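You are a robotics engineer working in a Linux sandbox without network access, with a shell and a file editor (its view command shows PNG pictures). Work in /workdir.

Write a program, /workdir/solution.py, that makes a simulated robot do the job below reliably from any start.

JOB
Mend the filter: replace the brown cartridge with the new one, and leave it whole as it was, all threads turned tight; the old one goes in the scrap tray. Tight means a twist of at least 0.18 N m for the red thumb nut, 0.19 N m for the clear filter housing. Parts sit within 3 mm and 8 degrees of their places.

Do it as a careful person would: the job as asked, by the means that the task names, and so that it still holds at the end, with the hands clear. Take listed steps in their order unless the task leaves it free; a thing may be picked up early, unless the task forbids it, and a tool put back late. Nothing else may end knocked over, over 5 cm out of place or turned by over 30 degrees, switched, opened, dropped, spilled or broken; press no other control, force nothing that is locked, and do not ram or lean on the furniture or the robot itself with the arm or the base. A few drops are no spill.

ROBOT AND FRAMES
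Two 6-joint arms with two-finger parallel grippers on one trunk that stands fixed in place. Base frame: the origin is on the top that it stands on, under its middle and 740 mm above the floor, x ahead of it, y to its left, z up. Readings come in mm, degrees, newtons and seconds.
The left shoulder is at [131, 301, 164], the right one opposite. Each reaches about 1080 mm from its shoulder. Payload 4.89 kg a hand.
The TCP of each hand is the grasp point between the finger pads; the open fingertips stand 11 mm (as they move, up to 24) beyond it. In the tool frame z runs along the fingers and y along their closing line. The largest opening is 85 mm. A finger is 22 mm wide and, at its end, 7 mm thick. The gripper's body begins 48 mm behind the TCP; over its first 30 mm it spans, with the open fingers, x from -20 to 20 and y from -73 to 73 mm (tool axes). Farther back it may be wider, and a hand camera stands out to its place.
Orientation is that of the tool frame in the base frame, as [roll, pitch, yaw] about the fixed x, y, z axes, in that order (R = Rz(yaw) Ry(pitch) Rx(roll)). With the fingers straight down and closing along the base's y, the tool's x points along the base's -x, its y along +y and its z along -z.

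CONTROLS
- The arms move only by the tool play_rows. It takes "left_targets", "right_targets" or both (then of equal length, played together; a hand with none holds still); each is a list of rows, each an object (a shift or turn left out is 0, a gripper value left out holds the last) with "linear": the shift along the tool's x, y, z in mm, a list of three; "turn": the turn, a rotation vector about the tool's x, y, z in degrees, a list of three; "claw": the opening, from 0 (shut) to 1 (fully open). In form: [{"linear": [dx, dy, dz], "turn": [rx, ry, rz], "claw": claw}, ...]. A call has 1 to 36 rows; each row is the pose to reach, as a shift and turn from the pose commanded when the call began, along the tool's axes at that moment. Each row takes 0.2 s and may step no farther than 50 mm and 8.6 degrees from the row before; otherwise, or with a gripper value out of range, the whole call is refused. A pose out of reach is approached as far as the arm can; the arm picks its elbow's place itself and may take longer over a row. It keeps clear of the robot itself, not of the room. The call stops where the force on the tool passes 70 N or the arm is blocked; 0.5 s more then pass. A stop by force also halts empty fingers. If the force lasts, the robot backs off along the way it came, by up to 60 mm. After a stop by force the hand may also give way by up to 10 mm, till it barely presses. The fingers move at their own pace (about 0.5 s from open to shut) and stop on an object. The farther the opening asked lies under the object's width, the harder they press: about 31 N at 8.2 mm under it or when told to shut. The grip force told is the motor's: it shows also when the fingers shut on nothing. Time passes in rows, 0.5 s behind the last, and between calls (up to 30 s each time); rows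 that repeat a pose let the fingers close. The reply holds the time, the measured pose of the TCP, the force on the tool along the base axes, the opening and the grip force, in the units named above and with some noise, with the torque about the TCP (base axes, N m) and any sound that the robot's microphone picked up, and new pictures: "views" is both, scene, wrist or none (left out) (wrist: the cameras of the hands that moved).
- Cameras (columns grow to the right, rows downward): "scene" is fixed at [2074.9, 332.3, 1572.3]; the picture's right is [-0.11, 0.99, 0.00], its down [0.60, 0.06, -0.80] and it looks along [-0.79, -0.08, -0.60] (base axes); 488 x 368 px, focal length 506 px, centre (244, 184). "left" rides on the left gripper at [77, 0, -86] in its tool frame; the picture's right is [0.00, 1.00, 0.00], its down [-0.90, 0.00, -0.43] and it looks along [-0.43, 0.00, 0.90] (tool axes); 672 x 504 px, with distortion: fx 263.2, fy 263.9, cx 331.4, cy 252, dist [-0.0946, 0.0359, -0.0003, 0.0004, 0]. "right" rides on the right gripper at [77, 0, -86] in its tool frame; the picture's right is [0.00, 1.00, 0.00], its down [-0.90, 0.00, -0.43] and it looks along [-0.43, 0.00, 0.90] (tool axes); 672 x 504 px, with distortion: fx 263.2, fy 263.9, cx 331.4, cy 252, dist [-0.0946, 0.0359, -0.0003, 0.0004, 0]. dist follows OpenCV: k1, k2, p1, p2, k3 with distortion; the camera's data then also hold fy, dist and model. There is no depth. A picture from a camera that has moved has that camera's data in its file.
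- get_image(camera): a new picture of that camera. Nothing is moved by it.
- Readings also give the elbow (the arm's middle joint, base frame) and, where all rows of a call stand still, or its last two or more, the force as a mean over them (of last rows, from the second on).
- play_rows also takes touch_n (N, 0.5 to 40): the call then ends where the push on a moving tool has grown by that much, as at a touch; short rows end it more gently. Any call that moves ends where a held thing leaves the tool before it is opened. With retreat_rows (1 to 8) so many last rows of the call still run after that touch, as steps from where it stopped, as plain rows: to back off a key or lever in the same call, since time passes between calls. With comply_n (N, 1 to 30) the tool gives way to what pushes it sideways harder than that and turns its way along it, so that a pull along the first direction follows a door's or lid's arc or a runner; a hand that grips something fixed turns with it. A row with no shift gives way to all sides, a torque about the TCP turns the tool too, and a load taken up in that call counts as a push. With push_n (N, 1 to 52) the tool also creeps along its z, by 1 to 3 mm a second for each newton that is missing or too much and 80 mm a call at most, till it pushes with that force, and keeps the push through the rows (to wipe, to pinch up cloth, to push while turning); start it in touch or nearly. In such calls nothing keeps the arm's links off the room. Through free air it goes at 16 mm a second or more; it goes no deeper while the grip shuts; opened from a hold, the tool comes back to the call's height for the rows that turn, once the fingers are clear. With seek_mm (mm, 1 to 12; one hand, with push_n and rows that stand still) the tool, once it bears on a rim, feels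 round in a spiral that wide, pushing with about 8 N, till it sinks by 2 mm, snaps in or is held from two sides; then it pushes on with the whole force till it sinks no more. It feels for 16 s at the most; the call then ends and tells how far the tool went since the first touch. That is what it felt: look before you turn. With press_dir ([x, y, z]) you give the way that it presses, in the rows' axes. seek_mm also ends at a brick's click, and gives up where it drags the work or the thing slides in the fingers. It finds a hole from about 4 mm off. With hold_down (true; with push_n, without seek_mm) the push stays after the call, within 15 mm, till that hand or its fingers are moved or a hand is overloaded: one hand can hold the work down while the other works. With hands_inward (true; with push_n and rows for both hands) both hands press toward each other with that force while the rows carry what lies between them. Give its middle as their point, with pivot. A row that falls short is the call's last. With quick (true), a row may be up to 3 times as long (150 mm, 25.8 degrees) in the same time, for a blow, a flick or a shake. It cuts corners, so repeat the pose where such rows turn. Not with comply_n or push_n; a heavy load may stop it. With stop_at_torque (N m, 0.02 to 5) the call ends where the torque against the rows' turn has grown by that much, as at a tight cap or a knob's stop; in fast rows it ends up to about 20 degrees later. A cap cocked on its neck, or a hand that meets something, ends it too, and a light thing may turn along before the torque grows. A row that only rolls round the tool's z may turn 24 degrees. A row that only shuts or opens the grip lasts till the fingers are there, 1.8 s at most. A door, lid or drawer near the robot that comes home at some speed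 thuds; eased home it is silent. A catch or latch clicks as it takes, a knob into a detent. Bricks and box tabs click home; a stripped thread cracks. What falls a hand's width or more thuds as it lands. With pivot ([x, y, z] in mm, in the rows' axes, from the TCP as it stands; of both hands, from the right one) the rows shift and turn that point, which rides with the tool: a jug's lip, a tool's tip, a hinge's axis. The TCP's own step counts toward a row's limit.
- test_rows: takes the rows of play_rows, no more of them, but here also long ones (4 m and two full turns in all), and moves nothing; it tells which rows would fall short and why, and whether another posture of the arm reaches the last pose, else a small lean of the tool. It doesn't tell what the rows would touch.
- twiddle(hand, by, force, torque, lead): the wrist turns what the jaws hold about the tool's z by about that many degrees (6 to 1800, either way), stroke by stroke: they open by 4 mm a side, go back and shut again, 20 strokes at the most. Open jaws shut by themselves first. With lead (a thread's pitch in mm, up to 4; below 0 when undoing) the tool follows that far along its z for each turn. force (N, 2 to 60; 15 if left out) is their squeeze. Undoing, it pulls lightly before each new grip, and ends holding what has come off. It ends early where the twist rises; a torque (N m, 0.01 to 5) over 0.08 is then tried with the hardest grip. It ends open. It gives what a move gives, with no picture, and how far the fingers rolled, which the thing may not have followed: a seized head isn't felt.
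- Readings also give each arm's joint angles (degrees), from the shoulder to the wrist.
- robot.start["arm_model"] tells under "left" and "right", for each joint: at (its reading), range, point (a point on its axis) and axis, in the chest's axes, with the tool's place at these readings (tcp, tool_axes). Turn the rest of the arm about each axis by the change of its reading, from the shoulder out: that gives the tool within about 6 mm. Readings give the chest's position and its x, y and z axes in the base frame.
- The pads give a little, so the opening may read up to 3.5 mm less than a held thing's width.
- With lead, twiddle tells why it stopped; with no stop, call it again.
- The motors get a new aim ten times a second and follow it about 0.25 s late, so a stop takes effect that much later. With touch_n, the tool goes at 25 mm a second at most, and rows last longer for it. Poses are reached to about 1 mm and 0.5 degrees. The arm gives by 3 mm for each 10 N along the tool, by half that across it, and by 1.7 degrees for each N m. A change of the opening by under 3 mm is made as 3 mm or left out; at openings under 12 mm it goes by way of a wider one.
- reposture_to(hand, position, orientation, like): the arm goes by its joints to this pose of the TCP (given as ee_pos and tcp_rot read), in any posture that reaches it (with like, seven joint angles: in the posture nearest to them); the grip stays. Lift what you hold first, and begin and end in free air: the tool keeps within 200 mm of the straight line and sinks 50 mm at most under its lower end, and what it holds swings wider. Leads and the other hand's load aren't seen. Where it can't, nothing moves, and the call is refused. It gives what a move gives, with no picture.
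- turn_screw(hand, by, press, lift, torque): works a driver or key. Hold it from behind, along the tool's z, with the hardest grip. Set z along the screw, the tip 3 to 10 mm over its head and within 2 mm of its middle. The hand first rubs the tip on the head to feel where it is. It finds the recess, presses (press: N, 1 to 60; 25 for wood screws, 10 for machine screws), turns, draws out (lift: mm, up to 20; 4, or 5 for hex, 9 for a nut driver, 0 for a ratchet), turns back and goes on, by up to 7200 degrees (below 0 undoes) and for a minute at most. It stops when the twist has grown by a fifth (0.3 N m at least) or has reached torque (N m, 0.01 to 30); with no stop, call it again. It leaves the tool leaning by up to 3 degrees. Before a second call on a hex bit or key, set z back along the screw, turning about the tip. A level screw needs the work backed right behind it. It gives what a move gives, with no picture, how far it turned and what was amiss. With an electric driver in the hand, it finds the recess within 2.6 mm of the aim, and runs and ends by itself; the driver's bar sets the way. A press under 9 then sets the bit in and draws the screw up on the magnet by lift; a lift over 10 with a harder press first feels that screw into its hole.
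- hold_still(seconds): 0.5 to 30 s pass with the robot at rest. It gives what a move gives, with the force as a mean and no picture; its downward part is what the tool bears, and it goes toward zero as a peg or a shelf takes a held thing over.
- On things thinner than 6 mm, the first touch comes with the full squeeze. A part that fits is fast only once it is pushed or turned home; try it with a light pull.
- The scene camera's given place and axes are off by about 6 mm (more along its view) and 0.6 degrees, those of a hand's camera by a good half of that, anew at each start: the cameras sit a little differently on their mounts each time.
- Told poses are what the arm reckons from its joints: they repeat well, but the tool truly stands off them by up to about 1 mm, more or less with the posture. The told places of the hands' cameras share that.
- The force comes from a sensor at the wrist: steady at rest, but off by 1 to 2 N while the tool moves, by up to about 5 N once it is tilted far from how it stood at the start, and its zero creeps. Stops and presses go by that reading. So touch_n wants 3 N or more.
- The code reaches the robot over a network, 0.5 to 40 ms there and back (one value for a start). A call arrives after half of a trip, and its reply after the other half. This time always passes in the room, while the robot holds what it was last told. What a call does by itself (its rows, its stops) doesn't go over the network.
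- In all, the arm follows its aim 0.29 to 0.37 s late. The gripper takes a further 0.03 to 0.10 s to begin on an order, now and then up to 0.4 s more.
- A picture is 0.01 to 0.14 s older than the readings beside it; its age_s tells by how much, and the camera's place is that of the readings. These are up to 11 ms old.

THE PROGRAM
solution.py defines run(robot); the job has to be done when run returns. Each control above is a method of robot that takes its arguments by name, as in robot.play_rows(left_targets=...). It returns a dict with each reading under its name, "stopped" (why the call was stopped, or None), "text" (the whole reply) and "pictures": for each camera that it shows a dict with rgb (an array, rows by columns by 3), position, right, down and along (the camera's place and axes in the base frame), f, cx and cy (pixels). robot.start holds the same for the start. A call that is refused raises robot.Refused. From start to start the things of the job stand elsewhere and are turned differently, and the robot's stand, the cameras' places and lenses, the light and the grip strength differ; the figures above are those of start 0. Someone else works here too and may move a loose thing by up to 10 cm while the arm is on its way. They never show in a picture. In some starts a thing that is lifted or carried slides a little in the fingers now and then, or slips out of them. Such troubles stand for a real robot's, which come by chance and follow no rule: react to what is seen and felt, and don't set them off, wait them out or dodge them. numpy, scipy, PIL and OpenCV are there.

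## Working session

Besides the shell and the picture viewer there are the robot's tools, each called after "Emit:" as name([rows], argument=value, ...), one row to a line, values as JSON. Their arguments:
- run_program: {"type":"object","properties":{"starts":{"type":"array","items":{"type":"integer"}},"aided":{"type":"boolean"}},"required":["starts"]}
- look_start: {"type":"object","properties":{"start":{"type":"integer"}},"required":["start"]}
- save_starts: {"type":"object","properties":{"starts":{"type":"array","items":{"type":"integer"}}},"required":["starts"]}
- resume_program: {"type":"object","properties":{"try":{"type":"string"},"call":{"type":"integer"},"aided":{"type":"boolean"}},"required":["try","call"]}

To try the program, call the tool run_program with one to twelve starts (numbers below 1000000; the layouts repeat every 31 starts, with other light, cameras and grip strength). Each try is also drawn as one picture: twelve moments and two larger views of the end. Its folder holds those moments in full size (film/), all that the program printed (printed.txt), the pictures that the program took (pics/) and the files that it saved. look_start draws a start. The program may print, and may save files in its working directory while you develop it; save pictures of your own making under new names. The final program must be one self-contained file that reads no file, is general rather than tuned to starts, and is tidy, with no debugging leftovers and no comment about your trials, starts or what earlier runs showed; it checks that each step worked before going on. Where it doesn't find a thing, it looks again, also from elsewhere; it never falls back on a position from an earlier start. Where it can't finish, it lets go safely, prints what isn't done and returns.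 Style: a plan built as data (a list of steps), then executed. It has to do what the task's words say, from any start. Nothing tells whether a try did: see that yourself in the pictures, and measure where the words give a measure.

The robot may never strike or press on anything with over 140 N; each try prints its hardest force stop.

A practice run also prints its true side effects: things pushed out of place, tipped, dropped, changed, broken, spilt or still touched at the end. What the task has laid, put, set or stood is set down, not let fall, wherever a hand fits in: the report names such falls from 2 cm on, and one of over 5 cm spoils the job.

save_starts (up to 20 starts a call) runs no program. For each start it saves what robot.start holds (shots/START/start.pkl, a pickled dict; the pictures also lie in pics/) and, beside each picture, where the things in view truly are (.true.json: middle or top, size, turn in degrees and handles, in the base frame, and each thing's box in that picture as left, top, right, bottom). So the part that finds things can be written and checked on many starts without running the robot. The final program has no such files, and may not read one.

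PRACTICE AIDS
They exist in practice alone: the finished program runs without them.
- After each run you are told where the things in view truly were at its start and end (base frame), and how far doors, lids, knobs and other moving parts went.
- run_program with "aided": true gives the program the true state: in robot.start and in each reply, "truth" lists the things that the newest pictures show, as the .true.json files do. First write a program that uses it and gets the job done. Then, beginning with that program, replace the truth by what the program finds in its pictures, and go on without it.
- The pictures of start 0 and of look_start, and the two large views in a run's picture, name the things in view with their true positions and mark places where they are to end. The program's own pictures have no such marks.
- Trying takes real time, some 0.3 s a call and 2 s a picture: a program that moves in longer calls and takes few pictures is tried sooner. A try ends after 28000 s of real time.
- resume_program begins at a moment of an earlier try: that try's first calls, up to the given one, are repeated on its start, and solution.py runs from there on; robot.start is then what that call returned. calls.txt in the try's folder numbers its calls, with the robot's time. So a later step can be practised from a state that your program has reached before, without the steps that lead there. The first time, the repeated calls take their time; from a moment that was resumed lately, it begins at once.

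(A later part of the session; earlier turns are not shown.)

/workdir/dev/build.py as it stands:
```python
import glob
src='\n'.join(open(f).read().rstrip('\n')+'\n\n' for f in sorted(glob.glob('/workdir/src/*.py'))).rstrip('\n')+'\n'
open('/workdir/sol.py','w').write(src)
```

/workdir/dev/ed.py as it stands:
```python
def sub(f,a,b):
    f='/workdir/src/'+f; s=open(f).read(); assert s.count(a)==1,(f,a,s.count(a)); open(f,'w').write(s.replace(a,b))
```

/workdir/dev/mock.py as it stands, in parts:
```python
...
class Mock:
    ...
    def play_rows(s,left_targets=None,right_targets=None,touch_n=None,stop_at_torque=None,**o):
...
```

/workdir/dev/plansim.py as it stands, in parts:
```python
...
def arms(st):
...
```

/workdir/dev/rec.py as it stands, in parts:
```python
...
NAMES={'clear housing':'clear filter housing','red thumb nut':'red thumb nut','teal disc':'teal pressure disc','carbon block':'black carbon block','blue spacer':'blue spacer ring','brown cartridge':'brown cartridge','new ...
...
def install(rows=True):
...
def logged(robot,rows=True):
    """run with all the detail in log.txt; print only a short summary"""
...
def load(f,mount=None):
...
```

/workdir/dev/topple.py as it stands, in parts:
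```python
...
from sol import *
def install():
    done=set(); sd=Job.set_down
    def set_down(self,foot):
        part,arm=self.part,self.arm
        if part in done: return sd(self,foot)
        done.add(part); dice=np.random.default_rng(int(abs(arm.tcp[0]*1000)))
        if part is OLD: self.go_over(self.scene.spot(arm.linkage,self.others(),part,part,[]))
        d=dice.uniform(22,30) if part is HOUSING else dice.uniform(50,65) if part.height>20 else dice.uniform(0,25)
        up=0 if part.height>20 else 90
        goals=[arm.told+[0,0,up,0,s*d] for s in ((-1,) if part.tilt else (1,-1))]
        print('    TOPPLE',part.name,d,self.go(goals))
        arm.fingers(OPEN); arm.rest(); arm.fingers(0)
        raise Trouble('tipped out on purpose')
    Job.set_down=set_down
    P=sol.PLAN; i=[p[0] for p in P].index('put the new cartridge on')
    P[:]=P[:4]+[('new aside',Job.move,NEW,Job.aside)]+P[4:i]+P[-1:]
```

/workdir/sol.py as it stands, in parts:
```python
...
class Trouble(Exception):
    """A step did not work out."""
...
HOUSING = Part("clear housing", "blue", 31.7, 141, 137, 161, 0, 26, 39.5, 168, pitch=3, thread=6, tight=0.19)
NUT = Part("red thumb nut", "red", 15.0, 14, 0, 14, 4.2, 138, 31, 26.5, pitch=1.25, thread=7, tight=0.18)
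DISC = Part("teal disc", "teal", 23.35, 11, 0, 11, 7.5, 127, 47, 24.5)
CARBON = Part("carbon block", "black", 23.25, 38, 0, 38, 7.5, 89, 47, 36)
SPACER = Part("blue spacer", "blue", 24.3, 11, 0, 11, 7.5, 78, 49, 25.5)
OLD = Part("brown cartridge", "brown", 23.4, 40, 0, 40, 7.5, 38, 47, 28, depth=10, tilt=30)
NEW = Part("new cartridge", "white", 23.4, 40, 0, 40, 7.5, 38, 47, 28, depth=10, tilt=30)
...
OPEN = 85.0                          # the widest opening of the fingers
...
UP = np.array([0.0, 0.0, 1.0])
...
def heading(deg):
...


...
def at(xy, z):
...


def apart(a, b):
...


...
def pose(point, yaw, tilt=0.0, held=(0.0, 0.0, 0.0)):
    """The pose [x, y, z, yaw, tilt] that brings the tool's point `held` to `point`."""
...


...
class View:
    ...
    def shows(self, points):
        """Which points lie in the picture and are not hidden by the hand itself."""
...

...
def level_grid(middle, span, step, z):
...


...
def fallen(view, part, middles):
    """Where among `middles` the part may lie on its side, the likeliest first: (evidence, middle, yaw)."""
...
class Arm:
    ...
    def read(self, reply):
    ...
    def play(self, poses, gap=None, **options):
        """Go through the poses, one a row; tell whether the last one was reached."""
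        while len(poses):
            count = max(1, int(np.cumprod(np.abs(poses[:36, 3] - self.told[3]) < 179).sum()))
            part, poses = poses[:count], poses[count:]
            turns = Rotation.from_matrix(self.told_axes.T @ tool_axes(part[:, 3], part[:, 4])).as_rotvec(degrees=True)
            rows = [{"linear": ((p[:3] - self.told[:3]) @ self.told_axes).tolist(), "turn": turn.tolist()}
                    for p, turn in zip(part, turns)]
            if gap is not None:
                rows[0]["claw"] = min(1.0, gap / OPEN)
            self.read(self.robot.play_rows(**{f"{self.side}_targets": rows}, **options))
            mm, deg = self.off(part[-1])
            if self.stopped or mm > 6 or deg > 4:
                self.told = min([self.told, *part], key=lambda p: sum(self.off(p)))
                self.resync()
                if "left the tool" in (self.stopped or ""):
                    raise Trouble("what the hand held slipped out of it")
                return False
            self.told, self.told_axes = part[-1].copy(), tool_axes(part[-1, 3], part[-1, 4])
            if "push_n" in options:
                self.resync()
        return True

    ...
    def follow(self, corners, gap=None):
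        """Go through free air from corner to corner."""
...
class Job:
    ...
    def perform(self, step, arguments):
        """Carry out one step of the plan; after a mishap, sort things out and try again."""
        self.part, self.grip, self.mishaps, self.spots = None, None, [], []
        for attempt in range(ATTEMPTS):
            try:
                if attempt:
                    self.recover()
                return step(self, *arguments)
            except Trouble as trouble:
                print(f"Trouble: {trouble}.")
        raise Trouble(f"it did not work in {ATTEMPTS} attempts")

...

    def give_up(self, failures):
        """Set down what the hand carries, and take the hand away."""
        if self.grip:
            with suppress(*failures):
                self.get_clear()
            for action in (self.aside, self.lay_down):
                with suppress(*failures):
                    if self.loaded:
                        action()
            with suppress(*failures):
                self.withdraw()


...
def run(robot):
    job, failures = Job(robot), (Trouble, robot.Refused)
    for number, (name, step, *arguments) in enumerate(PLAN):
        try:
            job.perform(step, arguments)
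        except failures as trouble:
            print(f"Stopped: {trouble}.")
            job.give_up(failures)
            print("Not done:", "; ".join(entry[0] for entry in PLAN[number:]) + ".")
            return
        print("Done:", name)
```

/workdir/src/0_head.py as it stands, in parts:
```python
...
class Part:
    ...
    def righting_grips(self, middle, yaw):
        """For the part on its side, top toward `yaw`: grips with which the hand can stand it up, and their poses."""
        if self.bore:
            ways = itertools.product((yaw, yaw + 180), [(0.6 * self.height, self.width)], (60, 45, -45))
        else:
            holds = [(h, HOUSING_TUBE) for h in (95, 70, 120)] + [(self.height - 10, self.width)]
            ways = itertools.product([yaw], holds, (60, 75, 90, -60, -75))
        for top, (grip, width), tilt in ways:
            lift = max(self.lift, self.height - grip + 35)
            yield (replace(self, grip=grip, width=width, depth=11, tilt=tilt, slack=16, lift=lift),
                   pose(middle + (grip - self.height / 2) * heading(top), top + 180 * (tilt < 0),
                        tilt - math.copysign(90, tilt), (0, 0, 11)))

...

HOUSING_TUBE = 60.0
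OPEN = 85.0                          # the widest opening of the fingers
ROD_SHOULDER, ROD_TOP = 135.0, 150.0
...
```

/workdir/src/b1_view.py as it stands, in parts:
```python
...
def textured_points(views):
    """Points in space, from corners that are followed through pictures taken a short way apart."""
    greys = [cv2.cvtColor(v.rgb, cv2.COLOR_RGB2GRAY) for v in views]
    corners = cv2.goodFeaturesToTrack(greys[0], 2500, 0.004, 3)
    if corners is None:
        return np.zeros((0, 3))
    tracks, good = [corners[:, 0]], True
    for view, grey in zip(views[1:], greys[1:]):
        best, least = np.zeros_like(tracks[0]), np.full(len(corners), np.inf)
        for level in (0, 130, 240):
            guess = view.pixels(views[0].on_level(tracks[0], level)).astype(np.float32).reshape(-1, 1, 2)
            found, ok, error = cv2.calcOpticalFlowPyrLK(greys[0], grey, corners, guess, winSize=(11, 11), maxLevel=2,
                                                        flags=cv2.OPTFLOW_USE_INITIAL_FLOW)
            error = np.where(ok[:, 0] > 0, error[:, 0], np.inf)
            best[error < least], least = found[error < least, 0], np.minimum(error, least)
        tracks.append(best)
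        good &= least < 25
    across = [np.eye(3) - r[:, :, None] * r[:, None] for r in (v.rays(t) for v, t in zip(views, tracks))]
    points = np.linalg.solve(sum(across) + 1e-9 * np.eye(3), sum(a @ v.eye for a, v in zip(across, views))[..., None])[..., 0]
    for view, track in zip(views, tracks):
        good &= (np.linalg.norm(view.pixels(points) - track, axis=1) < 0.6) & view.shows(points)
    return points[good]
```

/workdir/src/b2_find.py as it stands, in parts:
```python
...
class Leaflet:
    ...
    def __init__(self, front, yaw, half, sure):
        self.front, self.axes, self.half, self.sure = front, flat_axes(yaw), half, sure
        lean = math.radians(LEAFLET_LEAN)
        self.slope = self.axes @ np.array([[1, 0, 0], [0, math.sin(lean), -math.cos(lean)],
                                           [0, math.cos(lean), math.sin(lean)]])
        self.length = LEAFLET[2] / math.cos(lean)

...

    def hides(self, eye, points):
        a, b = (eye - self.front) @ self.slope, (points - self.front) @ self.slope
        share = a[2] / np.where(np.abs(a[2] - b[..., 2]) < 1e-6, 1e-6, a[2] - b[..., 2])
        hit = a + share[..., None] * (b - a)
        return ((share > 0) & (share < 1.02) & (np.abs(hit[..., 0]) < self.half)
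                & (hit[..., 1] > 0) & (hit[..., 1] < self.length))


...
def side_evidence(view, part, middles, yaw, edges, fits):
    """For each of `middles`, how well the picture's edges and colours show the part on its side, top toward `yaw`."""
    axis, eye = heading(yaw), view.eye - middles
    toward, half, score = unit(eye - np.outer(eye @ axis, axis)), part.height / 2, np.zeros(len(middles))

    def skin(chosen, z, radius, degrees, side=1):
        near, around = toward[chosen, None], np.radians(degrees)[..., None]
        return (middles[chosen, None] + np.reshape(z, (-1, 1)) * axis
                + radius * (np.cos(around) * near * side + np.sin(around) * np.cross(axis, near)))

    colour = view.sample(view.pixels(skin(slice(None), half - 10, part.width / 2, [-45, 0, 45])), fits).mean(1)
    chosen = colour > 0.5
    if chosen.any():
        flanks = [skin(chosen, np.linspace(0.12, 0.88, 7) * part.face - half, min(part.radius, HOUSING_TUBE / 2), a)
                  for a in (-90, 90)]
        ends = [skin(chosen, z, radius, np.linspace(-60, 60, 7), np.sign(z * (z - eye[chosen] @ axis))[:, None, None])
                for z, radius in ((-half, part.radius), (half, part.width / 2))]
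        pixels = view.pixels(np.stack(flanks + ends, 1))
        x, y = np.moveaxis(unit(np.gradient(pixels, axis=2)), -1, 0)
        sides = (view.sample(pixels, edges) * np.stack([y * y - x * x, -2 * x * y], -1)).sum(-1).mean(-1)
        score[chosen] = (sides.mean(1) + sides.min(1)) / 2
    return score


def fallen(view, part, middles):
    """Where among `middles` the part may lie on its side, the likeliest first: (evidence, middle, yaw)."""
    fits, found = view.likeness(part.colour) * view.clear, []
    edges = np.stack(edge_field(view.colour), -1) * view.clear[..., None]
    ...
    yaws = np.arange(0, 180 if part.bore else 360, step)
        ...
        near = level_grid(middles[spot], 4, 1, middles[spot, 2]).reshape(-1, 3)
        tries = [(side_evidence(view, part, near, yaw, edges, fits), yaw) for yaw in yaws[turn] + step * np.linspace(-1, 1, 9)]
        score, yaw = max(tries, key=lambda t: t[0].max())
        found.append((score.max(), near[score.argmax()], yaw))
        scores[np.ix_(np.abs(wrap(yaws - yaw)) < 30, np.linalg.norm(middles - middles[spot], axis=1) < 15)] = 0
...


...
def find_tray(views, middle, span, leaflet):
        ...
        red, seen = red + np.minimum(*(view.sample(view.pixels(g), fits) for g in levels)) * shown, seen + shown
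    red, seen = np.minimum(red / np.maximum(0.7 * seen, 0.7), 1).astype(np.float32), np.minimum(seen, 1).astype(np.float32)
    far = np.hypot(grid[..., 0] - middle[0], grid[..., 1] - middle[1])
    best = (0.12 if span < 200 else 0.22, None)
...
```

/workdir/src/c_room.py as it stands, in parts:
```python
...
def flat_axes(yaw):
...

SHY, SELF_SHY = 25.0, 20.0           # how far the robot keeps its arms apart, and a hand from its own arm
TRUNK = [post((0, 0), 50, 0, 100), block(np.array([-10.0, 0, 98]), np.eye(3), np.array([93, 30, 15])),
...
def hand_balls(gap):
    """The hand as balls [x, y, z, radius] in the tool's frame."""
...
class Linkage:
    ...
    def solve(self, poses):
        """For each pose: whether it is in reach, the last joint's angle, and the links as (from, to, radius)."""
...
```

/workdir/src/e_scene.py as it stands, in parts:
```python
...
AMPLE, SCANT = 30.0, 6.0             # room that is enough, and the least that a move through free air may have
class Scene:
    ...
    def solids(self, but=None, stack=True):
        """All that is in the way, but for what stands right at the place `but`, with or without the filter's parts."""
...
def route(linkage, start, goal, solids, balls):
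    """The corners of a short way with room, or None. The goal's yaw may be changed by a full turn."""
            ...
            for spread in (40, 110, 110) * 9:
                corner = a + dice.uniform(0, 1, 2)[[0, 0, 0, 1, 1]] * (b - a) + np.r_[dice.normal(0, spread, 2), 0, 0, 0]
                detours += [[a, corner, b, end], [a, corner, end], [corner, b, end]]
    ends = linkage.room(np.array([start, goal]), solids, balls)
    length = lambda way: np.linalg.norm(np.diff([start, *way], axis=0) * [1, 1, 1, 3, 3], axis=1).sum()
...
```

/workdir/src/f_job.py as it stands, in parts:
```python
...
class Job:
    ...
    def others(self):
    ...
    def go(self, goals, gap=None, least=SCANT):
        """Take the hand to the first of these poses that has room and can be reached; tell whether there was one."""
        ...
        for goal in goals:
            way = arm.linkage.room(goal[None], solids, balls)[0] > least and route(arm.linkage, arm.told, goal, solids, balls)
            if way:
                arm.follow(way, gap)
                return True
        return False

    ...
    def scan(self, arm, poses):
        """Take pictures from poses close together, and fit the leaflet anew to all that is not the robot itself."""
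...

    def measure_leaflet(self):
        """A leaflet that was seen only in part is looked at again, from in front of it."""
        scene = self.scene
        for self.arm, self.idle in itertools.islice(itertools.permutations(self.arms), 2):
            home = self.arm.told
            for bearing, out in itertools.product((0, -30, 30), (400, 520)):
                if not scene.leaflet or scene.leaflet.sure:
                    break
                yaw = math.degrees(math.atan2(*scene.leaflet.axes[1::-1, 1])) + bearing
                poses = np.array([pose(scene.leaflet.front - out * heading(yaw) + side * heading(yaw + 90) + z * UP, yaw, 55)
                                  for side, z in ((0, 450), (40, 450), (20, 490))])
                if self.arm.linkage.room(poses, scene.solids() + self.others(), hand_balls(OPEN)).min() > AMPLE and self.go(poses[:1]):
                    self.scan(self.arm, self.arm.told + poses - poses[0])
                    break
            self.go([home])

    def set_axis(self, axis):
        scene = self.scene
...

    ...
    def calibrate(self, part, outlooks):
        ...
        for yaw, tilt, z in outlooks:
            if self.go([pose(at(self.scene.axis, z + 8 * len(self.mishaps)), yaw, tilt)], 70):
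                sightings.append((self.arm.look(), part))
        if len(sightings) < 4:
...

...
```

```bash
wc -l /tmp/p25.txt /tmp/p45.txt; head -5 /tmp/p45.txt | cut -c1-200; cat /tmp/bash_jobs.1000/31727ea09035/stderr
```

```text
   31 /tmp/p25.txt
   31 /tmp/p45.txt
   62 total
0 right [-16. -12.] idle swing 31->90 stroke [160. 340.  36.] [200.  20.][100. -80.][-80. 120.][-100. -220.][ 100. -180.] rooms [43. 54. 44. 64. 39. 37. 47. 53. 21.] 22s
1 right [-29. -22.] idle swing -34->60 stroke [190. 370.  36.] [180.   0.][-160.  -60.][ 20. 220.][ 100. -100.][120. 200.] rooms [22. 40. 36. 64. 54. 38. 46. 42. 23.] 24s
2 left [-19. -21.] idle swing 15->-90 stroke [  0. 180.  36.] [-60. 160.][  80. -100.][160. -20.][   0. -180.][240.  40.] rooms [28. 30. 50. 64. 41. 36. 52. 35. 22.] 18s
3 right [-12. -12.] idle swing -4->60 stroke [160. 340.  36.] [   0. -180.][-80. 120.][160.  60.][-120. -140.][120. 200.] rooms [43. 54. 42. 64. 43. 51. 42. 42. 22.] 20s
4 left [-15. -26.] idle swing 16->-120 stroke [ 40. 220.  36.] [-120.  140.][140. -60.][ 60. 160.][-120. -120.][ 160. -160.] rooms [40. 54. 45. 64. 32. 55. 43. 47. 18.] 18s
```

```bash
cd /tmp; for f in p25 p45; do sed -E 's/idle swing//; s/stroke//; s/\] \[.*rooms/] rooms/; s/ +/ /g; s/ [0-9]+s$//' $f.txt > $f.s; done; diff p25.s p45.s | grep '^[<>]' | sort -k2,2n -k1,1 | cut -c1-110
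```

```text
< 0 right [-16. -12.] 31->30 [160. 340. 36.] rooms [43. 54. 38. 64. 39. 50. 54. 37. 23.]
> 0 right [-16. -12.] 31->90 [160. 340. 36.] rooms [43. 54. 44. 64. 39. 37. 47. 53. 21.]
< 1 left [-22. -22.] -40->-90 [310. 490. 24.] rooms [42. 36. 30. 64. 43. 33. 45. 42. 23.]
> 1 right [-29. -22.] -34->60 [190. 370. 36.] rooms [22. 40. 36. 64. 54. 38. 46. 42. 23.]
< 2 left [-19. -21.] 15->-90 [ 0. 180. 36.] rooms [28. 30. 55. 64. 41. 36. 58. 35. 22.]
> 2 left [-19. -21.] 15->-90 [ 0. 180. 36.] rooms [28. 30. 50. 64. 41. 36. 52. 35. 22.]
< 3 right [-12. -12.] -4->60 [160. 340. 36.] rooms [50. 54. 40. 42. 33. 51. 47. 42. 22.]
> 3 right [-12. -12.] -4->60 [160. 340. 36.] rooms [43. 54. 42. 64. 43. 51. 42. 42. 22.]
< 4 left [-12. -20.] 16->-120 [ 40. 220. 36.] rooms [40. 54. 45. 64. 32. 55. 43. 47. 23.]
> 4 left [-15. -26.] 16->-120 [ 40. 220. 36.] rooms [40. 54. 45. 64. 32. 55. 43. 47. 18.]
< 5 right [-43. -40.] -30->60 [170. 350. 36.] rooms [16. 52. 12. 64. 44. 31. 38. 44. 23.]
> 5 right [-50. -40.] -30->60 [170. 350. 36.] rooms [16. 52. 12. 64. 44. 31. 38. 44. 23.]
< 6 right [-14. -13.] 5->120 [100. 280. 36.] rooms [40. 46. 68. 64. 37. 59. 37. 39. 22.]
> 6 right [-14. -13.] 5->120 [100. 280. 36.] rooms [40. 46. 68. 64. 37. 49. 37. 39. 22.]
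< 7 left [-10. -19.] -39->-120 [ 0. 180. 36.] rooms [54. 54. 54. 64. 38. 38. 38. 47. 23.]
> 7 left [-11. -19.] -39->-120 [ 0. 180. 36.] rooms [49. 54. 45. 64. 45. 31. 49. 42. 23.]
< 8 right [-31. -29.] 16->90 [100. 280. 36.] rooms [38. 52. 12. 39. 40. 37. 56. 46. 23.]
> 8 right [-31. -29.] 16->90 [100. 280. 36.] rooms [38. 52. 12. 43. 37. 37. 45. 46. 23.]
< 9 right [-26. -10.] 8->60 [160. 340. 36.] rooms [57. 54. 40. 64. 38. 39. 47. 53. 22.]
> 9 right [-26. -10.] 8->60 [160. 340. 36.] rooms [57. 54. 40. 64. 38. 42. 47. 53. 22.]
< 10 left [-43. -50.] -23->-90 [ 0. 180. 36.] rooms [48. 54. 3. 64. 40. 52. 44. 40. 23.]
> 10 left [-44. -50.] -23->-150 [ 0. 180. 36.] rooms [54. 54. 3. 64. 43. 44. 44. 37. 23.]
< 11 right [-23. -16.] 35->90 [110. 290. 36.] rooms [47. 44. 46. 64. 37. 52. 42. 37. 18.]
> 11 right [-23. -16.] 35->120 [110. 290. 36.] rooms [47. 44. 46. 37. 44. 49. 42. 47. 18.]
< 12 right [-61. -30.] -35->60 [170. 350. 36.] rooms [16. 52. 26. 64. 34. 37. 50. 64. 22.]
> 12 right [-133. -30.] -35->60 [170. 350. 36.] rooms [16. 52. 26. 64. 34. 37. 50. 64. 22.]
< 13 right [-12. -12.] 2->60 [160. 340. 36.] rooms [35. 49. 39. 64. 42. 35. 46. 43. 22.]
> 13 right [-12. -12.] 2->60 [160. 340. 36.] rooms [35. 49. 39. 64. 42. 35. 46. 44. 22.]
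< 14 right [-38. -25.] 17->90 [160. 340. 36.] rooms [35. 49. 16. 64. 41. 41. 64. 35. 22.]
> 14 right [-38. -26.] 17->120 [160. 340. 36.] rooms [35. 49. 16. 64. 41. 41. 64. 35. 22.]
< 15 left [-25. -98.] 0->-60 [ 40. 220. 36.] rooms [19. 44. 32. 64. 39. 34. 31. 27. 22.]
> 15 left [ -25. -349.] 0->-60 [ 40. 220. 36.] rooms [19. 44. 32. 64. 39. 34. 31. 27. 22.]
< 16 left [-22. -23.] -25->-90 [310. 490. 24.] rooms [42. 36. 34. 64. 43. 44. 35. 33. 23.]
> 16 left [-22. -23.] -25->-120 [310. 490. 24.] rooms [42. 36. 34. 64. 44. 44. 35. 39. 23.]
< 18 left [-31. -66.] 0->-90 [330. 510. 31.] rooms [20. 19. 64. 31. 37. 36. 51. 37. 21.]
> 18 left [-31. -66.] 0->-90 [330. 510. 31.] rooms [20. 19. 53. 31. 37. 36. 51. 37. 21.]
< 20 right [-42. -30.] -38->60 [170. 350. 36.] rooms [16. 52. 24. 64. 34. 37. 41. 64. 22.]
> 20 right [-55. -30.] -38->60 [170. 350. 36.] rooms [16. 52. 24. 64. 34. 37. 41. 64. 22.]
< 21 right [-96. -10.] 21->60 [160. 340. 36.] rooms [43. 54. 69. 64. 48. 44. 43. 37. 23.]
> 21 right [-96. -10.] 21->60 [160. 340. 36.] rooms [43. 54. 71. 64. 48. 38. 31. 37. 23.]
< 22 right [-14. -12.] 19->120 [100. 280. 36.] rooms [48. 54. 44. 64. 40. 47. 45. 38. 23.]
> 22 right [-14. -12.] 19->120 [100. 280. 36.] rooms [48. 54. 43. 64. 46. 47. 45. 36. 23.]
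< 23 left [-12. -20.] -38->-90 [ 0. 180. 36.] rooms [49. 54. 39. 64. 40. 50. 39. 44. 23.]
> 23 left [-14. -20.] -38->-120 [ 0. 180. 36.] rooms [49. 54. 35. 64. 43. 50. 39. 44. 23.]
< 24 right [-13. -13.] -9->90 [ 80. 260. 36.] rooms [50. 54. 36. 62. 38. 45. 30. 46. 22.]
> 24 left [-13. -14.] 11->0 [ 0. 180. 36.] rooms [50. 54. 36. 64. 38. 45. 37. 46. 22.]
< 25 right [-26. -13.] 16->90 [110. 290. 36.] rooms [47. 44. 41. 34. 41. 40. 46. 41. 22.]
> 25 right [-26. -14.] 16->120 [110. 290. 36.] rooms [47. 44. 41. 34. 37. 40. 46. 41. 22.]
< 26 right [-84. -11.] 41->30 [160. 340. 36.] rooms [43. 54. 54. 64. 39. 43. 44. 42. 22.]
> 26 right [-84. -11.] 41->120 [160. 340. 36.] rooms [43. 54. 58. 64. 35. 43. 43. 42. 22.]
< 27 left [-10. -18.] 4->-120 [ 40. 220. 36.] rooms [53. 54. 62. 64. 41. 47. 40. 35. 23.]
> 27 left [-14. -18.] 4->-120 [ 40. 220. 36.] rooms [53. 54. 62. 64. 41. 47. 40. 35. 18.]
< 28 left [-12. -15.] 12->0 [ 0. 180. 36.] rooms [57. 54. 35. 46. 33. 36. 61. 44. 22.]
> 28 left [-12. -15.] 12->0 [ 0. 180. 36.] rooms [52. 54. 37. 64. 43. 42. 55. 46. 22.]
< 30 right [-13. -11.] 11->150 [100. 280. 36.] rooms [47. 54. 45. 40. 39. 48. 41. 50. 23.]
> 30 right [-13. -12.] 11->150 [100. 280. 36.] rooms [47. 54. 45. 58. 39. 48. 41. 50. 23.]
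```

```bash
cd /workdir; cat > dev/evlie2.py <<'E'
"""score the lying detector on all recorded views: true lying parts vs. best false candidate"""
import sys,glob,os; sys.path[:0]=['/workdir','/workdir/dev']
import rec, sol
from sol import *
sol.HOUSING_TUBE=float(os.environ.get('TUBE',sol.HOUSING_TUBE))
P=getattr(sol,sys.argv[1]); only=os.environ.get('ONLY')
for f in sys.argv[2:]:
    v=rec.load(f); t=[t for t in v.truth if t['name']==rec.NAMES[P.name]]
    lying=t and t[0]['tilt']>60 and t[0]['centre'][2]>0 and v.P['load']!=P.name
    if only and bool(lying)!=(only=='1'): continue
    if v.tcp[2]>420: continue
    g=level_grid(v.tcp,260,3,P.radius).reshape(-1,3); g=g[v.shows(g)]
    r=fallen(v,P,g)
    hit=[x for x in r if lying and apart(x[1],t[0]['centre'])<10]
    rest=[x for x in r if not any(x is h for h in hit)]
    print(f[-17:-4],'LYING' if lying else '-',*( [t[0]['centre'][:2],'d%.0f'%apart(v.tcp,t[0]['centre']),'z%.0f'%v.tcp[2]] if lying else []),'hit',*['%.2f/%.0f'%(h[0],h[2]) for h in hit[:2]],'other',*['%.2f %s'%(a,b[:2].round()) for a,b,c in rest[:1]],flush=True)
E
export OMP_NUM_THREADS=1; F=$(ls runs/022_start{264,252,277,259,249}/v0{27,28,29,30,35,36,37}.pkl); (TUBE=60 ONLY=1 python3 dev/evlie2.py HOUSING $F > /tmp/a.txt &); TUBE=63.4 ONLY=1 python3 dev/evlie2.py HOUSING $F > /tmp/b.txt; sleep 3; paste -d'|' /tmp/a.txt <(sed 's/.*hit/hit/' /tmp/b.txt)
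```

```text
start264/v035 LYING [295.0, -101.0] d101 z260 hit 0.65/328 0.51/156 other 0.40 [281. -96.]|hit 0.64/330 0.47/155 other 0.39 [281. -96.]
start264/v036 LYING [295.0, -101.0] d18 z142 hit 0.73/330 0.38/329 other 0.38 [279. -88.]|hit 0.70/330 0.38/328 other 0.40 [282. -92.]
start264/v037 LYING [297.0, -96.0] d3 z260 hit 0.84/329 0.57/146 other 0.35 [282. -88.]|hit 0.94/330 0.55/147 other 0.32 [282. -88.]
start277/v027 LYING [131.0, 141.0] d93 z260 hit 0.79/3 0.64/175 other 0.61 [119. 144.]|hit 0.90/0 0.61/175 other 0.61 [120. 140.]
start277/v028 LYING [131.0, 141.0] d6 z167 hit 0.34/0 other 0.41 [103. 141.]|hit 0.33/-1 other 0.45 [103. 141.]
start277/v029 LYING [131.0, 137.0] d3 z260 hit 0.89/2 0.60/175 other 0.28 [130. 120.]|hit 0.95/2 0.55/174 other 0.30 [130. 122.]
start277/v030 LYING [131.0, 137.0] d5 z167 hit 0.32/2 other 0.41 [102. 134.]|hit 0.33/1 other 0.43 [102. 135.]
start277/v035 LYING [131.0, 140.0] d3 z260 hit 0.86/2 0.57/186 other 0.31 [248. -62.]|hit 0.96/2 0.56/186 other 0.29 [248. -62.]
|hit 0.32/182 other 0.32 [116. 140.]ls: cannot access 'runs/022_start252/v037.pkl': No such file or directory
ls: cannot access 'runs/022_start277/v037.pkl': No such file or directory
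```

```bash
cd /workdir; python3 - <<'E'
import sys; sys.path.insert(0,'/workdir/dev')
from ed import sub
sub('c_room.py',"SHY, SELF_SHY = 25.0, 20.0","SHY, SELF_SHY = 45.0, 20.0")
sub('0_head.py',"holds = [(h, HOUSING_TUBE) for h in (95, 70, 120)]","holds = [(h, 2 * self.radius) for h in (95, 70, 120)]")
sub('0_head.py',"depth=11, tilt=tilt, slack=16, lift=lift)","depth=11, tilt=tilt, lift=lift)")
sub('0_head.py',"HOUSING_TUBE = 60.0\n","")
sub('b2_find.py',"""        flanks = [skin(chosen, np.linspace(0.12, 0.88, 7) * part.face - half, min(part.radius, HOUSING_TUBE / 2), a)
                  for a in (-90, 90)]""","""        flanks = [skin(chosen, np.linspace(0.12, 0.88, 7) * part.face - half, part.radius, a) for a in (-90, 90)]""")
sub('f_job.py',"""yaw, tilt)], 70):
                sightings""","""yaw, tilt)], 70, least):
                sightings""")
E
grep -n "def calibrate" -A16 src/f_job.py; sed -i '/HOUSING_TUBE/d' dev/evlie2.py
```

```text
174:    def calibrate(self, part, outlooks):
175-        """Picture the part from poses (yaw, tilt, height) over the filter, and fit axis and camera to all sightings."""
176-        sightings = list(self.sightings)
177-        for yaw, tilt, z in outlooks:
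178-            if self.go([pose(at(self.scene.axis, z + 8 * len(self.mishaps)), yaw, tilt)], 70, least):
179-                sightings.append((self.arm.look(), part))
180-        if len(sightings) < 4:
181-            raise Trouble("the hand has no room to look at the filter")
182-        axis, mount, miss = calibrate(sightings, self.scene.axis)
183-        if miss > 0.7:
184-            raise Trouble("the pictures of the filter don't agree")
185-        self.arm.mount, self.sightings = mount, sightings
186-        self.set_axis(axis)
187-
188-    # ----- keeping track
189-
190-    def look(self):
```

```bash
cd /workdir; python3 - <<'E'
import sys; sys.path.insert(0,'/workdir/dev')
from ed import sub
sub('f_job.py',"""        sightings = list(self.sightings)
        for yaw, tilt, z in outlooks:
            if self.go([pose(at(self.scene.axis, z + 8 * len(self.mishaps)), yaw, tilt)], 70, least):""","""        sightings, again = list(self.sightings), len(self.mishaps)
        for yaw, tilt, z in outlooks:
            if self.go([pose(at(self.scene.axis, z + 8 * again), yaw, tilt / (1 + again))], 70):""")
E
python3 dev/build.py; export OMP_NUM_THREADS=1; F=$(ls runs/022_start{249,251,259,269}/v0[2-9][0369].pkl); echo $F | wc -w
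(for p in HOUSING CARBON; do echo $p; python3 dev/evlie2.py $p $F; done > /tmp/a.txt &); for p in NEW OLD; do echo $p; python3 dev/evlie2.py $p $F; done > /tmp/b.txt; sleep 20; cat /tmp/a.txt /tmp/b.txt | awk '/^[A-Z]/ || /LYING/ {print; next} {for(i=1;i<=NF;i++) if($i=="other" && $(i+1)>0.47) print}'
```

```text
81
HOUSING
start251/v029 LYING [242.0, 192.0] d315 z320 hit other 0.35 [-175.   67.]
start251/v030 LYING [242.0, 192.0] d232 z320 hit 0.88/310 0.67/131 other 0.33 [231. 184.]
start259/v029 - hit other 0.91 [ -6. 205.]
start259/v030 - hit other 0.69 [ -4. 202.]
start269/v043 LYING [176.0, -78.0] d99 z260 hit 0.55/149 0.34/329 other 0.60 [193. -88.]
CARBON
start249/v023 - hit other 0.52 [ 135. -352.]
start249/v033 - hit other 0.56 [ 183. -114.]
start249/v036 - hit other 0.49 [-30.   2.]
start249/v053 - hit other 0.52 [ 135. -233.]
start251/v029 - hit other 0.64 [-83. 351.]
start251/v040 - hit other 0.55 [ 191. -165.]
start251/v043 - hit other 0.50 [233. -88.]
start251/v053 - hit other 0.52 [143. 106.]
start251/v056 - hit other 0.54 [170. 168.]
start259/v023 - hit other 0.50 [-174.  -56.]
start259/v026 - hit other 0.63 [-125.  -50.]
start259/v030 - hit other 0.59 [173.  60.]
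start259/v059 - hit other 0.68 [-132.  -56.]
start269/v020 - hit other 0.50 [59. 28.]
start269/v033 - hit other 0.49 [59. 30.]
start269/v053 - hit other 0.59 [321. 182.]
NEW
start249/v026 LYING [133.0, -183.0] d5 z106 hit other 0.31 [139. -68.]
start249/v029 LYING [205.0, -145.0] d253 z237 hit 0.58/5 0.57/180 other 0.44 [ 168. -143.]
start249/v030 LYING [205.0, -145.0] d253 z260 hit other 0.55 [-250.  -56.]
start249/v033 LYING [205.0, -145.0] d305 z238 hit other 0.61 [ 182. -113.]
start249/v036 LYING [205.0, -145.0] d134 z180 hit 0.32/52 0.31/130 other 0.28 [  28. -104.]
start249/v039 LYING [205.0, -145.0] d111 z260 hit 0.71/45 0.56/82 other 0.36 [ 193. -143.]
start249/v040 LYING [205.0, -145.0] d122 z96 hit 0.33/2 0.33/92 other 0.32 [ 193. -146.]
start249/v043 LYING [205.0, -145.0] d113 z95 hit 0.34/102 0.28/2 other 0.30 [ 195. -143.]
start249/v046 LYING [205.0, -145.0] d102 z95 hit other 0.30 [279. -22.]
start249/v049 LYING [205.0, -145.0] d122 z95 hit other 0.23 [213. -29.]
start249/v050 LYING [205.0, -145.0] d122 z96 hit other 0.33 [216. -34.]
start249/v053 LYING [205.0, -145.0] d111 z106 hit 0.24/90 0.24/40 other 0.27 [  43. -119.]
start249/v056 LYING [205.0, -145.0] d113 z95 hit 0.34/70 0.32/100 other 0.32 [ 194. -147.]
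start249/v059 LYING [205.0, -145.0] d280 z96 hit other 0.28 [200. 125.]
start249/v060 LYING [205.0, -145.0] d280 z96 hit other 0.25 [208. 142.]
start249/v063 LYING [205.0, -145.0] d75 z107 hit other 0.24 [ 170. -316.]
start251/v026 - hit other 0.48 [ 291. -135.]
start251/v029 - hit other 0.63 [-80. 356.]
start251/v030 - hit other 0.52 [299. -61.]
start251/v036 - hit other 0.66 [ 286. -134.]
start251/v040 - hit other 0.71 [ 189. -168.]
start251/v059 - hit other 0.73 [ 177. -181.]
start251/v060 - hit other 0.68 [ 177. -182.]
start259/v023 LYING [21.0, 76.0] d6 z107 hit 0.33/95 0.30/58 other 0.33 [100.  46.]
start259/v030 - hit other 0.52 [128. 146.]
start259/v033 - hit other 0.49 [123.  57.]
start259/v036 - hit other 0.75 [269.  78.]
start259/v039 - hit other 0.58 [269.  81.]
start259/v040 - hit other 0.62 [268.  79.]
start259/v046 - hit other 0.53 [268.  85.]
start269/v026 - hit other 0.61 [ 191. -118.]
start269/v029 - hit other 0.50 [ 198. -121.]
start269/v030 - hit other 0.59 [ 195. -122.]
start269/v033 - hit other 0.49 [ 196. -118.]
start269/v039 LYING [226.0, 4.0] d7 z106 hit 0.26/158 0.23/0 other 0.33 [246. 106.]
start269/v043 LYING [311.0, 33.0] d168 z260 hit 0.60/100 0.55/122 other
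start269/v046 LYING [311.0, 33.0] d118 z195 hit other
start269/v049 LYING [311.0, 33.0] d115 z238 hit 0.39/8 0.35/32 other 0.36 [312.  44.]
start269/v050 LYING [311.0, 33.0] d160 z238 hit 0.39/35 0.33/8 other 0.44 [307.  50.]
start269/v053 LYING [311.0, 33.0] d134 z179 hit 0.32/-8 0.32/128 other
start269/v056 LYING [311.0, 33.0] d114 z96 hit 0.43/58 0.43/88 other 0.31 [305.  24.]
start269/v059 LYING [311.0, 33.0] d288 z96 hit other 0.38 [204. 146.]
start269/v063 LYING [311.0, 33.0] d105 z94 hit 0.47/150 0.43/78 other 0.31 [305.  24.]
start269/v069 - hit other 0.60 [313.  34.]
start269/v070 - hit other 0.61 [317.  36.]
start269/v083 - hit other 0.54 [317.  31.]
OLD
start251/v030 - hit other 0.50 [228. -18.]
start251/v059 - hit other 0.52 [252.   2.]
start251/v060 - hit other 0.53 [252.   3.]
start259/v030 - hit other 0.65 [173.  58.]
start259/v059 - hit other 0.51 [137.  92.]
start269/v070 - hit other 0.53 [171.  89.]
start269/v080 - hit other 0.99 [ 109. -115.]
start269/v083 - hit other 0.52 [377.   0.]
```

```bash
cd /workdir; awk 'length>120 {print FILENAME":"FNR": "length}' src/*.py; python3 -m pyflakes sol.py 2>&1 | head; cat dev/build.py dev/m.sh dev/stub.py
```

```text
src/b1_view.py:106: 126
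src/b2_find.py:139: 127
src/b2_find.py:284: 123
src/e_scene.py:206: 121
src/f_job.py:37: 126
src/f_job.py:121: 125
src/f_job.py:123: 135
python3.13: No module named pyflakes
import glob
src='\n'.join(open(f).read().rstrip('\n')+'\n\n' for f in sorted(glob.glob('/workdir/src/*.py'))).rstrip('\n')+'\n'
open('/workdir/sol.py','w').write(src)
#!/bin/bash
# usage: m.sh layout events...   (short summary of a mock run)
cd /workdir; OMP_NUM_THREADS=1 timeout 500 python3 dev/mock.py "$@" > /tmp/mock_$1.txt 2>&1; grep -E "^(Trouble|Stopped|END|MOCK|Traceback|[A-Za-z]*Error)" /tmp/mock_$1.txt | uniq -c | cut -c6-280
import sys; sys.path[:0]=['/workdir','/workdir/dev']
import rec
def run(robot): rec.logged(robot)
```

```bash
cd /workdir; python3 - <<'E'
import sys; sys.path.insert(0,'/workdir/dev')
from ed import sub
s=open('src/f_job.py').read()
a=s.index('    def measure_leaflet'); b=s.index('    def set_axis')
s=s[:a]+'''    def measure_leaflet(self):
        """A leaflet that was seen only in part is looked at again, from in front of it."""
        scene = self.scene
        for arm, other in (self.arms, self.arms[::-1]):
            if scene.leaflet and not scene.leaflet.sure:
                self.arm, self.idle, home = arm, other, arm.told
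                for poses in scene.leaflet.outlooks():
                    room = arm.linkage.room(poses, scene.solids() + self.others(), hand_balls(OPEN))
                    if room.min() > AMPLE and self.go(poses[:1]):
                        self.scan(arm, arm.told + poses - poses[0])
                        self.go([home])
                        break

'''+s[b:]
open('src/f_job.py','w').write(s)
sub('b2_find.py','''        self.front, self.axes, self.half, self.sure = front, flat_axes(yaw), half, sure
''','''        self.front, self.yaw, self.axes, self.half, self.sure = front, yaw, flat_axes(yaw), half, sure
''')
sub('b2_find.py','''    def hides(self, eye, points):''','''    def outlooks(self):
        """Yield sets of poses, close together, from which a hand's camera sees the whole board."""
        for bearing, out in itertools.product((0, -30, 30), (400, 520)):
            yaw = self.yaw + 90 + bearing
            yield np.array([pose(self.front - out * heading(yaw) + side * heading(yaw + 90) + z * UP, yaw, 55)
                            for side, z in ((0, 450), (40, 450), (20, 490))])

    def hides(self, eye, points):''')
sub('b1_view.py','''    points = np.linalg.solve(sum(across) + 1e-9 * np.eye(3), sum(a @ v.eye for a, v in zip(across, views))[..., None])[..., 0]
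''','''    pull = sum(a @ v.eye for a, v in zip(across, views))
    points = np.linalg.solve(sum(across) + 1e-9 * np.eye(3), pull[..., None])[..., 0]
''')
sub('b2_find.py','''        tries = [(side_evidence(view, part, near, yaw, edges, fits), yaw) for yaw in yaws[turn] + step * np.linspace(-1, 1, 9)]
''','''        tries = [(side_evidence(view, part, near, yaw, edges, fits), yaw)
                 for yaw in yaws[turn] + step * np.linspace(-1, 1, 9)]
''')
sub('b2_find.py','''    red, seen = np.minimum(red / np.maximum(0.7 * seen, 0.7), 1).astype(np.float32), np.minimum(seen, 1).astype(np.float32)
''','''    red = np.minimum(red / np.maximum(0.7 * seen, 0.7), 1).astype(np.float32)
    seen = np.minimum(seen, 1).astype(np.float32)
''')
sub('e_scene.py','''                corner = a + dice.uniform(0, 1, 2)[[0, 0, 0, 1, 1]] * (b - a) + np.r_[dice.normal(0, spread, 2), 0, 0, 0]
''','''                corner = a + dice.uniform(0, 1, 2)[[0, 0, 0, 1, 1]] * (b - a)
                corner[:2] += dice.normal(0, spread, 2)
''')
sub('f_job.py','''            way = arm.linkage.room(goal[None], solids, balls)[0] > least and route(arm.linkage, arm.told, goal, solids, balls)
            if way:
                arm.follow(way, gap)
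                return True
''','''            if arm.linkage.room(goal[None], solids, balls)[0] > least:
                way = route(arm.linkage, arm.told, goal, solids, balls)
                if way:
                    arm.follow(way, gap)
                    return True
''')
s=open('dev/topple.py').read()
s=s.replace("def install():\n    done=set()","def install(only=None):\n    done=set([p for p in (HOUSING,NUT,DISC,CARBON,SPACER,OLD,NEW) if p not in only] if only else [])")
s=s.replace("    P=sol.PLAN;","    if only: return\n    P=sol.PLAN;")
open('dev/topple.py','w').write(s)
E
python3 dev/build.py; cat > solution.py <<'E'
import sys; sys.path[:0]=['/workdir','/workdir/dev']
import rec, topple, sol
def run(robot): topple.install([sol.HOUSING]); rec.logged(robot)
E
(dev/m.sh 16 &) ; dev/m.sh 24; sleep 30; tail -1 /tmp/mock_16.txt | cut -c1-250
```

```text
 1 END ['24'] t 621 pics 53 cpu 147 least room [21.4, 15, [325.0, -158.0, 544.0, 168.0, 50.0]] rise [-0.11, -0.07] [[0, 0, 26], [0, 0, 138], [0, 0, 127], [0, 0, 89], [0, 0, 78], [-250, 225, 4], [0, 0, 38]]
 1 END ['16'] t 626 pics 53 cpu 155 least room [20.2, 44, [85.0, -85.0, 250.0, 40.0, 25.0]] rise [-0.11, -0.07] [[0, 0, 26], [0, 0, 138], [0, 0, 127], [0, 0, 89], [0, 0, 78], [182, 280, 4], [0, 0, 38]]
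END ['16'] t 626 pics 53 cpu 155 least room [20.2, 44, [85.0, -85.0, 250.0, 40.0, 25.0]] rise [-0.11, -0.07] [[0, 0, 26], [0, 0, 138], [0, 0, 127], [0, 0, 89], [0, 0, 78], [182, 280, 4], [0, 0, 38]]
```

Emit:
run_program(starts=[264,252,277], aided=true)

```text
start 264: the program ran to its end; ended at 1036 s after 500 calls; force stops 0; side effects: none; picture: runs/024_start264/film.png
truly, at the start (base frame, mm): new cartridge middle [164.0, -149.0, 20.0], turned 84.0 degrees; blue spacer ring middle [85.0, -85.0, 83.0], turned 45.0 degrees; black carbon block middle [85.0, -85.0, 108.0], turned 45.0 degrees; teal pressure disc middle [85.0, -85.0, 132.0], turned 45.0 degrees; clear filter housing middle [85.0, -85.0, 107.0], turned 45.0 degrees; brown cartridge middle [85.0, -85.0, 58.0], turned 45.0 degrees; filter scrap top [270.0, 196.0, 4.0], turned 30.0 degrees
truly, at the end (base frame, mm): new cartridge middle [85.0, -85.0, 58.0], turned 44.0 degrees; blue spacer ring middle [85.0, -85.0, 83.0], turned 46.0 degrees; black carbon block middle [85.0, -84.0, 108.0], turned -15.0 degrees; teal pressure disc middle [85.0, -84.0, 132.0], turned -135.0 degrees; clear filter housing middle [85.0, -85.0, 107.0], turned -160.0 degrees; brown cartridge middle [270.0, 198.0, 24.0], turned 66.0 degrees; filter scrap top [270.0, 196.0, 4.0], turned 30.0 degrees
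. t242 [243.9  13.4 238.1 100.    0. ] at [243.7  13.9 193.9] gap 0.0 SLIP stopped in row 4 (left hand): the held thing left the t
Trouble: what the hand held slipped out of it.
Done: take the hand away

start 252: the program ran to its end; ended at 1007 s after 488 calls; force stops 0; side effects: none; picture: runs/024_start252/film.png
truly, at the start (base frame, mm): new cartridge middle [176.0, 291.0, 20.0], turned 60.0 degrees; blue spacer ring middle [230.0, 0.0, 83.0], turned -90.0 degrees; black carbon block middle [230.0, 0.0, 108.0], turned -90.0 degrees; teal pressure disc middle [230.0, 0.0, 132.0], turned -90.0 degrees; red thumb nut middle [230.0, 0.0, 145.0], turned -90.0 degrees; clear filter housing middle [230.0, 0.0, 107.0], turned -90.0 degrees; brown cartridge middle [230.0, 0.0, 58.0], turned -90.0 degrees; leaflet middle [478.0, 237.0, 133.0], turned -85.0 degrees
truly, at the end (base frame, mm): new cartridge middle [231.0, 0.0, 58.0], turned -90.0 degrees; blue spacer ring middle [230.0, 0.0, 83.0], turned 142.0 degrees; black carbon block middle [230.0, 0.0, 108.0], turned -40.0 degrees; teal pressure disc middle [230.0, -1.0, 132.0], turned -161.0 degrees; red thumb nut middle [230.0, 0.0, 145.0], turned 28.0 degrees; clear filter housing middle [230.0, 0.0, 107.0], turned 88.0 degrees; brown cartridge middle [142.0, -224.0, 24.0], turned 170.0 degrees; filter scrap top [133.0, -225.0, 4.0], turned -108.0 degrees
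Trouble: the fingers did not close on the red thumb nut.
Done: take the hand away

start 277: the program ran to its end; ended at 992 s after 482 calls; force stops 0; side effects: none; picture: runs/024_start277/film.png
truly, at the start (base frame, mm): new cartridge middle [87.0, 173.0, 20.0], turned -140.0 degrees; blue spacer ring middle [230.0, 0.0, 83.0], turned -90.0 degrees; black carbon block middle [230.0, 0.0, 108.0], turned -90.0 degrees; teal pressure disc middle [230.0, 0.0, 132.0], turned -90.0 degrees; red thumb nut middle [230.0, 0.0, 145.0], turned -90.0 degrees; clear filter housing middle [230.0, 0.0, 107.0], turned -90.0 degrees; brown cartridge middle [230.0, 0.0, 58.0], turned -90.0 degrees; leaflet middle [463.0, 327.0, 133.0], turned -82.0 degrees
truly, at the end (base frame, mm): new cartridge middle [230.0, -1.0, 58.0], turned -41.0 degrees; blue spacer ring middle [230.0, 0.0, 83.0], turned 129.0 degrees; black carbon block middle [230.0, -1.0, 108.0], turned 49.0 degrees; teal pressure disc middle [231.0, 0.0, 132.0], turned -121.0 degrees; red thumb nut middle [230.0, 0.0, 145.0], turned 74.0 degrees; clear filter housing middle [230.0, 0.0, 107.0], turned 9.0 degrees; brown cartridge middle [136.0, -201.0, 24.0], turned -180.0 degrees; filter scrap top [138.0, -197.0, 4.0], turned -88.0 degrees
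Done: take the hand away
```

```bash
cd /workdir; grep -B8 -A8 "did not close on the red" runs/024_start252/log.txt | cut -c1-170; echo; grep -B3 -A6 "SLIP" runs/024_start264/log.txt | cut -c1-170; grep -c "STOP None" runs/024_*/log.txt
```

```text
Done: put the disc back
        . t722 [111.  120.5 194.7 120.    0. ] at [110.7 120.9 194.9] f [-0.3 -0.4  0.3] tz 0.00 gap 49.2 sq 0 
        . t724 [111.  120.5  96.5 120.    0. ] at [110.9 121.1  97.3] f [-0.3 -0.6  1.2] tz 0.00 gap 49.2 sq 0 
    over [111.  120.5   0. ] tilt 0.0 yaw 120 room 44 of 44
    spy v55 nut True [110.3 119.8   0. ]  TRUE (array([110., 120.,   0.]), 0)
        . t726 [110.3 119.8  52.5 120.    0. ] at [110.3 119.8  52.8] f [-0.2 -0.2  0.4] tz 0.00 gap 49.2 sq 0 
        . t728 [110.3 119.8  26.5 120.    0. ] at [110.3 119.8  26.9] f [-0.7 -0.1  0.6] tz -0.02 gap 49.2 sq 0 touch=6 
        . t729 [110.3 119.8  26.5 120.    0. ] at [110.2 119.8  26.9] f [-0.7  0.   0.5] tz -0.01 gap 0.0 sq 26 
Trouble: the fingers did not close on the red thumb nut.
        . t730 [110.3 119.8  26.5 120.    0. ] at [110.2 119.8  26.9] f [-0.7  0.   0.5] tz -0.03 gap 49.6 sq 0 
        . t734 [110.3 119.8  96.1 120.    0. ] at [109.7 119.9  96.3] f [-0.4 -0.7  0.4] tz -0.04 gap 49.6 sq 0 touch=15 
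        . t736 [110.3 119.8 260.  120.   15. ] at [110.  120.3 260.5] f [-0.7  0.2  0.5] tz -0.07 gap 85.2 sq 0 
      moved red thumb nut [110.0, 120.0, 7.0] -> [56.0, 133.0, 7.0] tilt 0 v56
    spy v56 nut True [ 56.5 134.1   0. ]  TRUE (array([ 56., 133.,   0.]), 0)
        . t739 [ 56.5 134.1  96.5 110.    0. ] at [ 55.3 134.9  96.6] f [-0.2 -0.4  0.6] tz -0.01 gap 49.2 sq 0 
    over [ 56.5 134.1   0. ] tilt 0.0 yaw 110 room 43 of 43
    spy v57 nut True [ 55.8 133.5   0. ]  TRUE (array([ 56., 133.,   0.]), 0)

        . t236 [243.9  13.4 225.  100.    0. ] at [244.6  13.2 225.5] f [-0.6 -0.1 -0.3] tz 0.01 gap 57.2 sq 0 
        . t240 [243.9  13.4 168.  100.    0. ] at [243.7  13.3 167.8] f [ 0.1  0.4 -0.2] tz 0.01 gap 57.2 sq 0 touch=6 
        . t241 [243.9  13.4 168.  100.    0. ] at [243.8  13.4 167.9] f [-0.1  0.7  0.6] tz 0.00 gap 39.2 sq 33 
        . t242 [243.9  13.4 238.1 100.    0. ] at [243.7  13.9 193.9] gap 0.0 SLIP stopped in row 4 (left hand): the held thing left the tool; the commanded pose is now t
Trouble: what the hand held slipped out of it.
        . t244 [243.7  13.9 193.9 100.   -0.1] at [243.6  13.9 194. ] f [ 0.4 -0.4 -0.4] tz -0.02 gap 58.0 sq 0 
        . t247 [243.7  13.9 237.9 100.   -0.1] at [243.3  14.2 237.3] f [ 0.1  0.7 -1. ] tz -0.01 gap 58.0 sq 0 touch=15 
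        . t249 [244.   13.7 260.  100.   15. ] at [243.8  13.6 260.1] f [-0.2  1.1 -0.4] tz -0.02 gap 84.8 sq 0 
    tray v31 True (array([267. , 198.1,   0. ]), 30) TRUE ([270.0, 196.0, 4.0], 30.0)
    spy v31 housing True [243.9  14.5   0. ]  TRUE (array([244. ,  15. ,   0.5]), 0)
runs/024_start252/log.txt:0
runs/024_start264/log.txt:0
runs/024_start277/log.txt:0
```

```bash
cd /workdir; python3 - <<'E'
import sys; sys.path.insert(0,'/workdir/dev')
from ed import sub
sub('d_arm.py','''            self.read(self.robot.play_rows(**{f"{self.side}_targets": rows}, **options))
''','''            try:
                self.read(self.robot.play_rows(**{f"{self.side}_targets": rows}, **options))
            except self.robot.Refused as refusal:
                raise Trouble(f"a move was refused ({refusal})") from refusal
''')
sub('f_job.py','''    def give_up(self, failures):''','''    def give_up(self):''')
s=open('src/f_job.py').read().replace('suppress(*failures)','suppress(Trouble)'); open('src/f_job.py','w').write(s)
sub('g_plan.py','''    job, failures = Job(robot), (Trouble, robot.Refused)
''','''    job = Job(robot)
''')
sub('g_plan.py','except failures as trouble','except Trouble as trouble')
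sub('g_plan.py','job.give_up(failures)','job.give_up()')
E
python3 dev/build.py; awk 'length>120' sol.py; dev/m.sh 7 drop:CARBON:40:lie; cp sol.py solution.py; cp sol.py keep/sol_v2.py
```

```text
 1 MOCK drop carbon block [228.3 -46.7  23.2]
 1 Trouble: what the hand held slipped out of it.
 1 Trouble: the fingers did not close on the carbon block.
 1 END ['7', 'drop:CARBON:40:lie'] t 712 pics 63 cpu 159 least room [5.3, 311, [252.0, -38.0, 61.0, 20.0, 20.0]] rise [-0.11, -0.07] [[0, 0, 26], [0, 0, 138], [0, 0, 127], [0, 0, 89], [0, 0, 78], [265, 222, 4], [0, 0, 38]]
```

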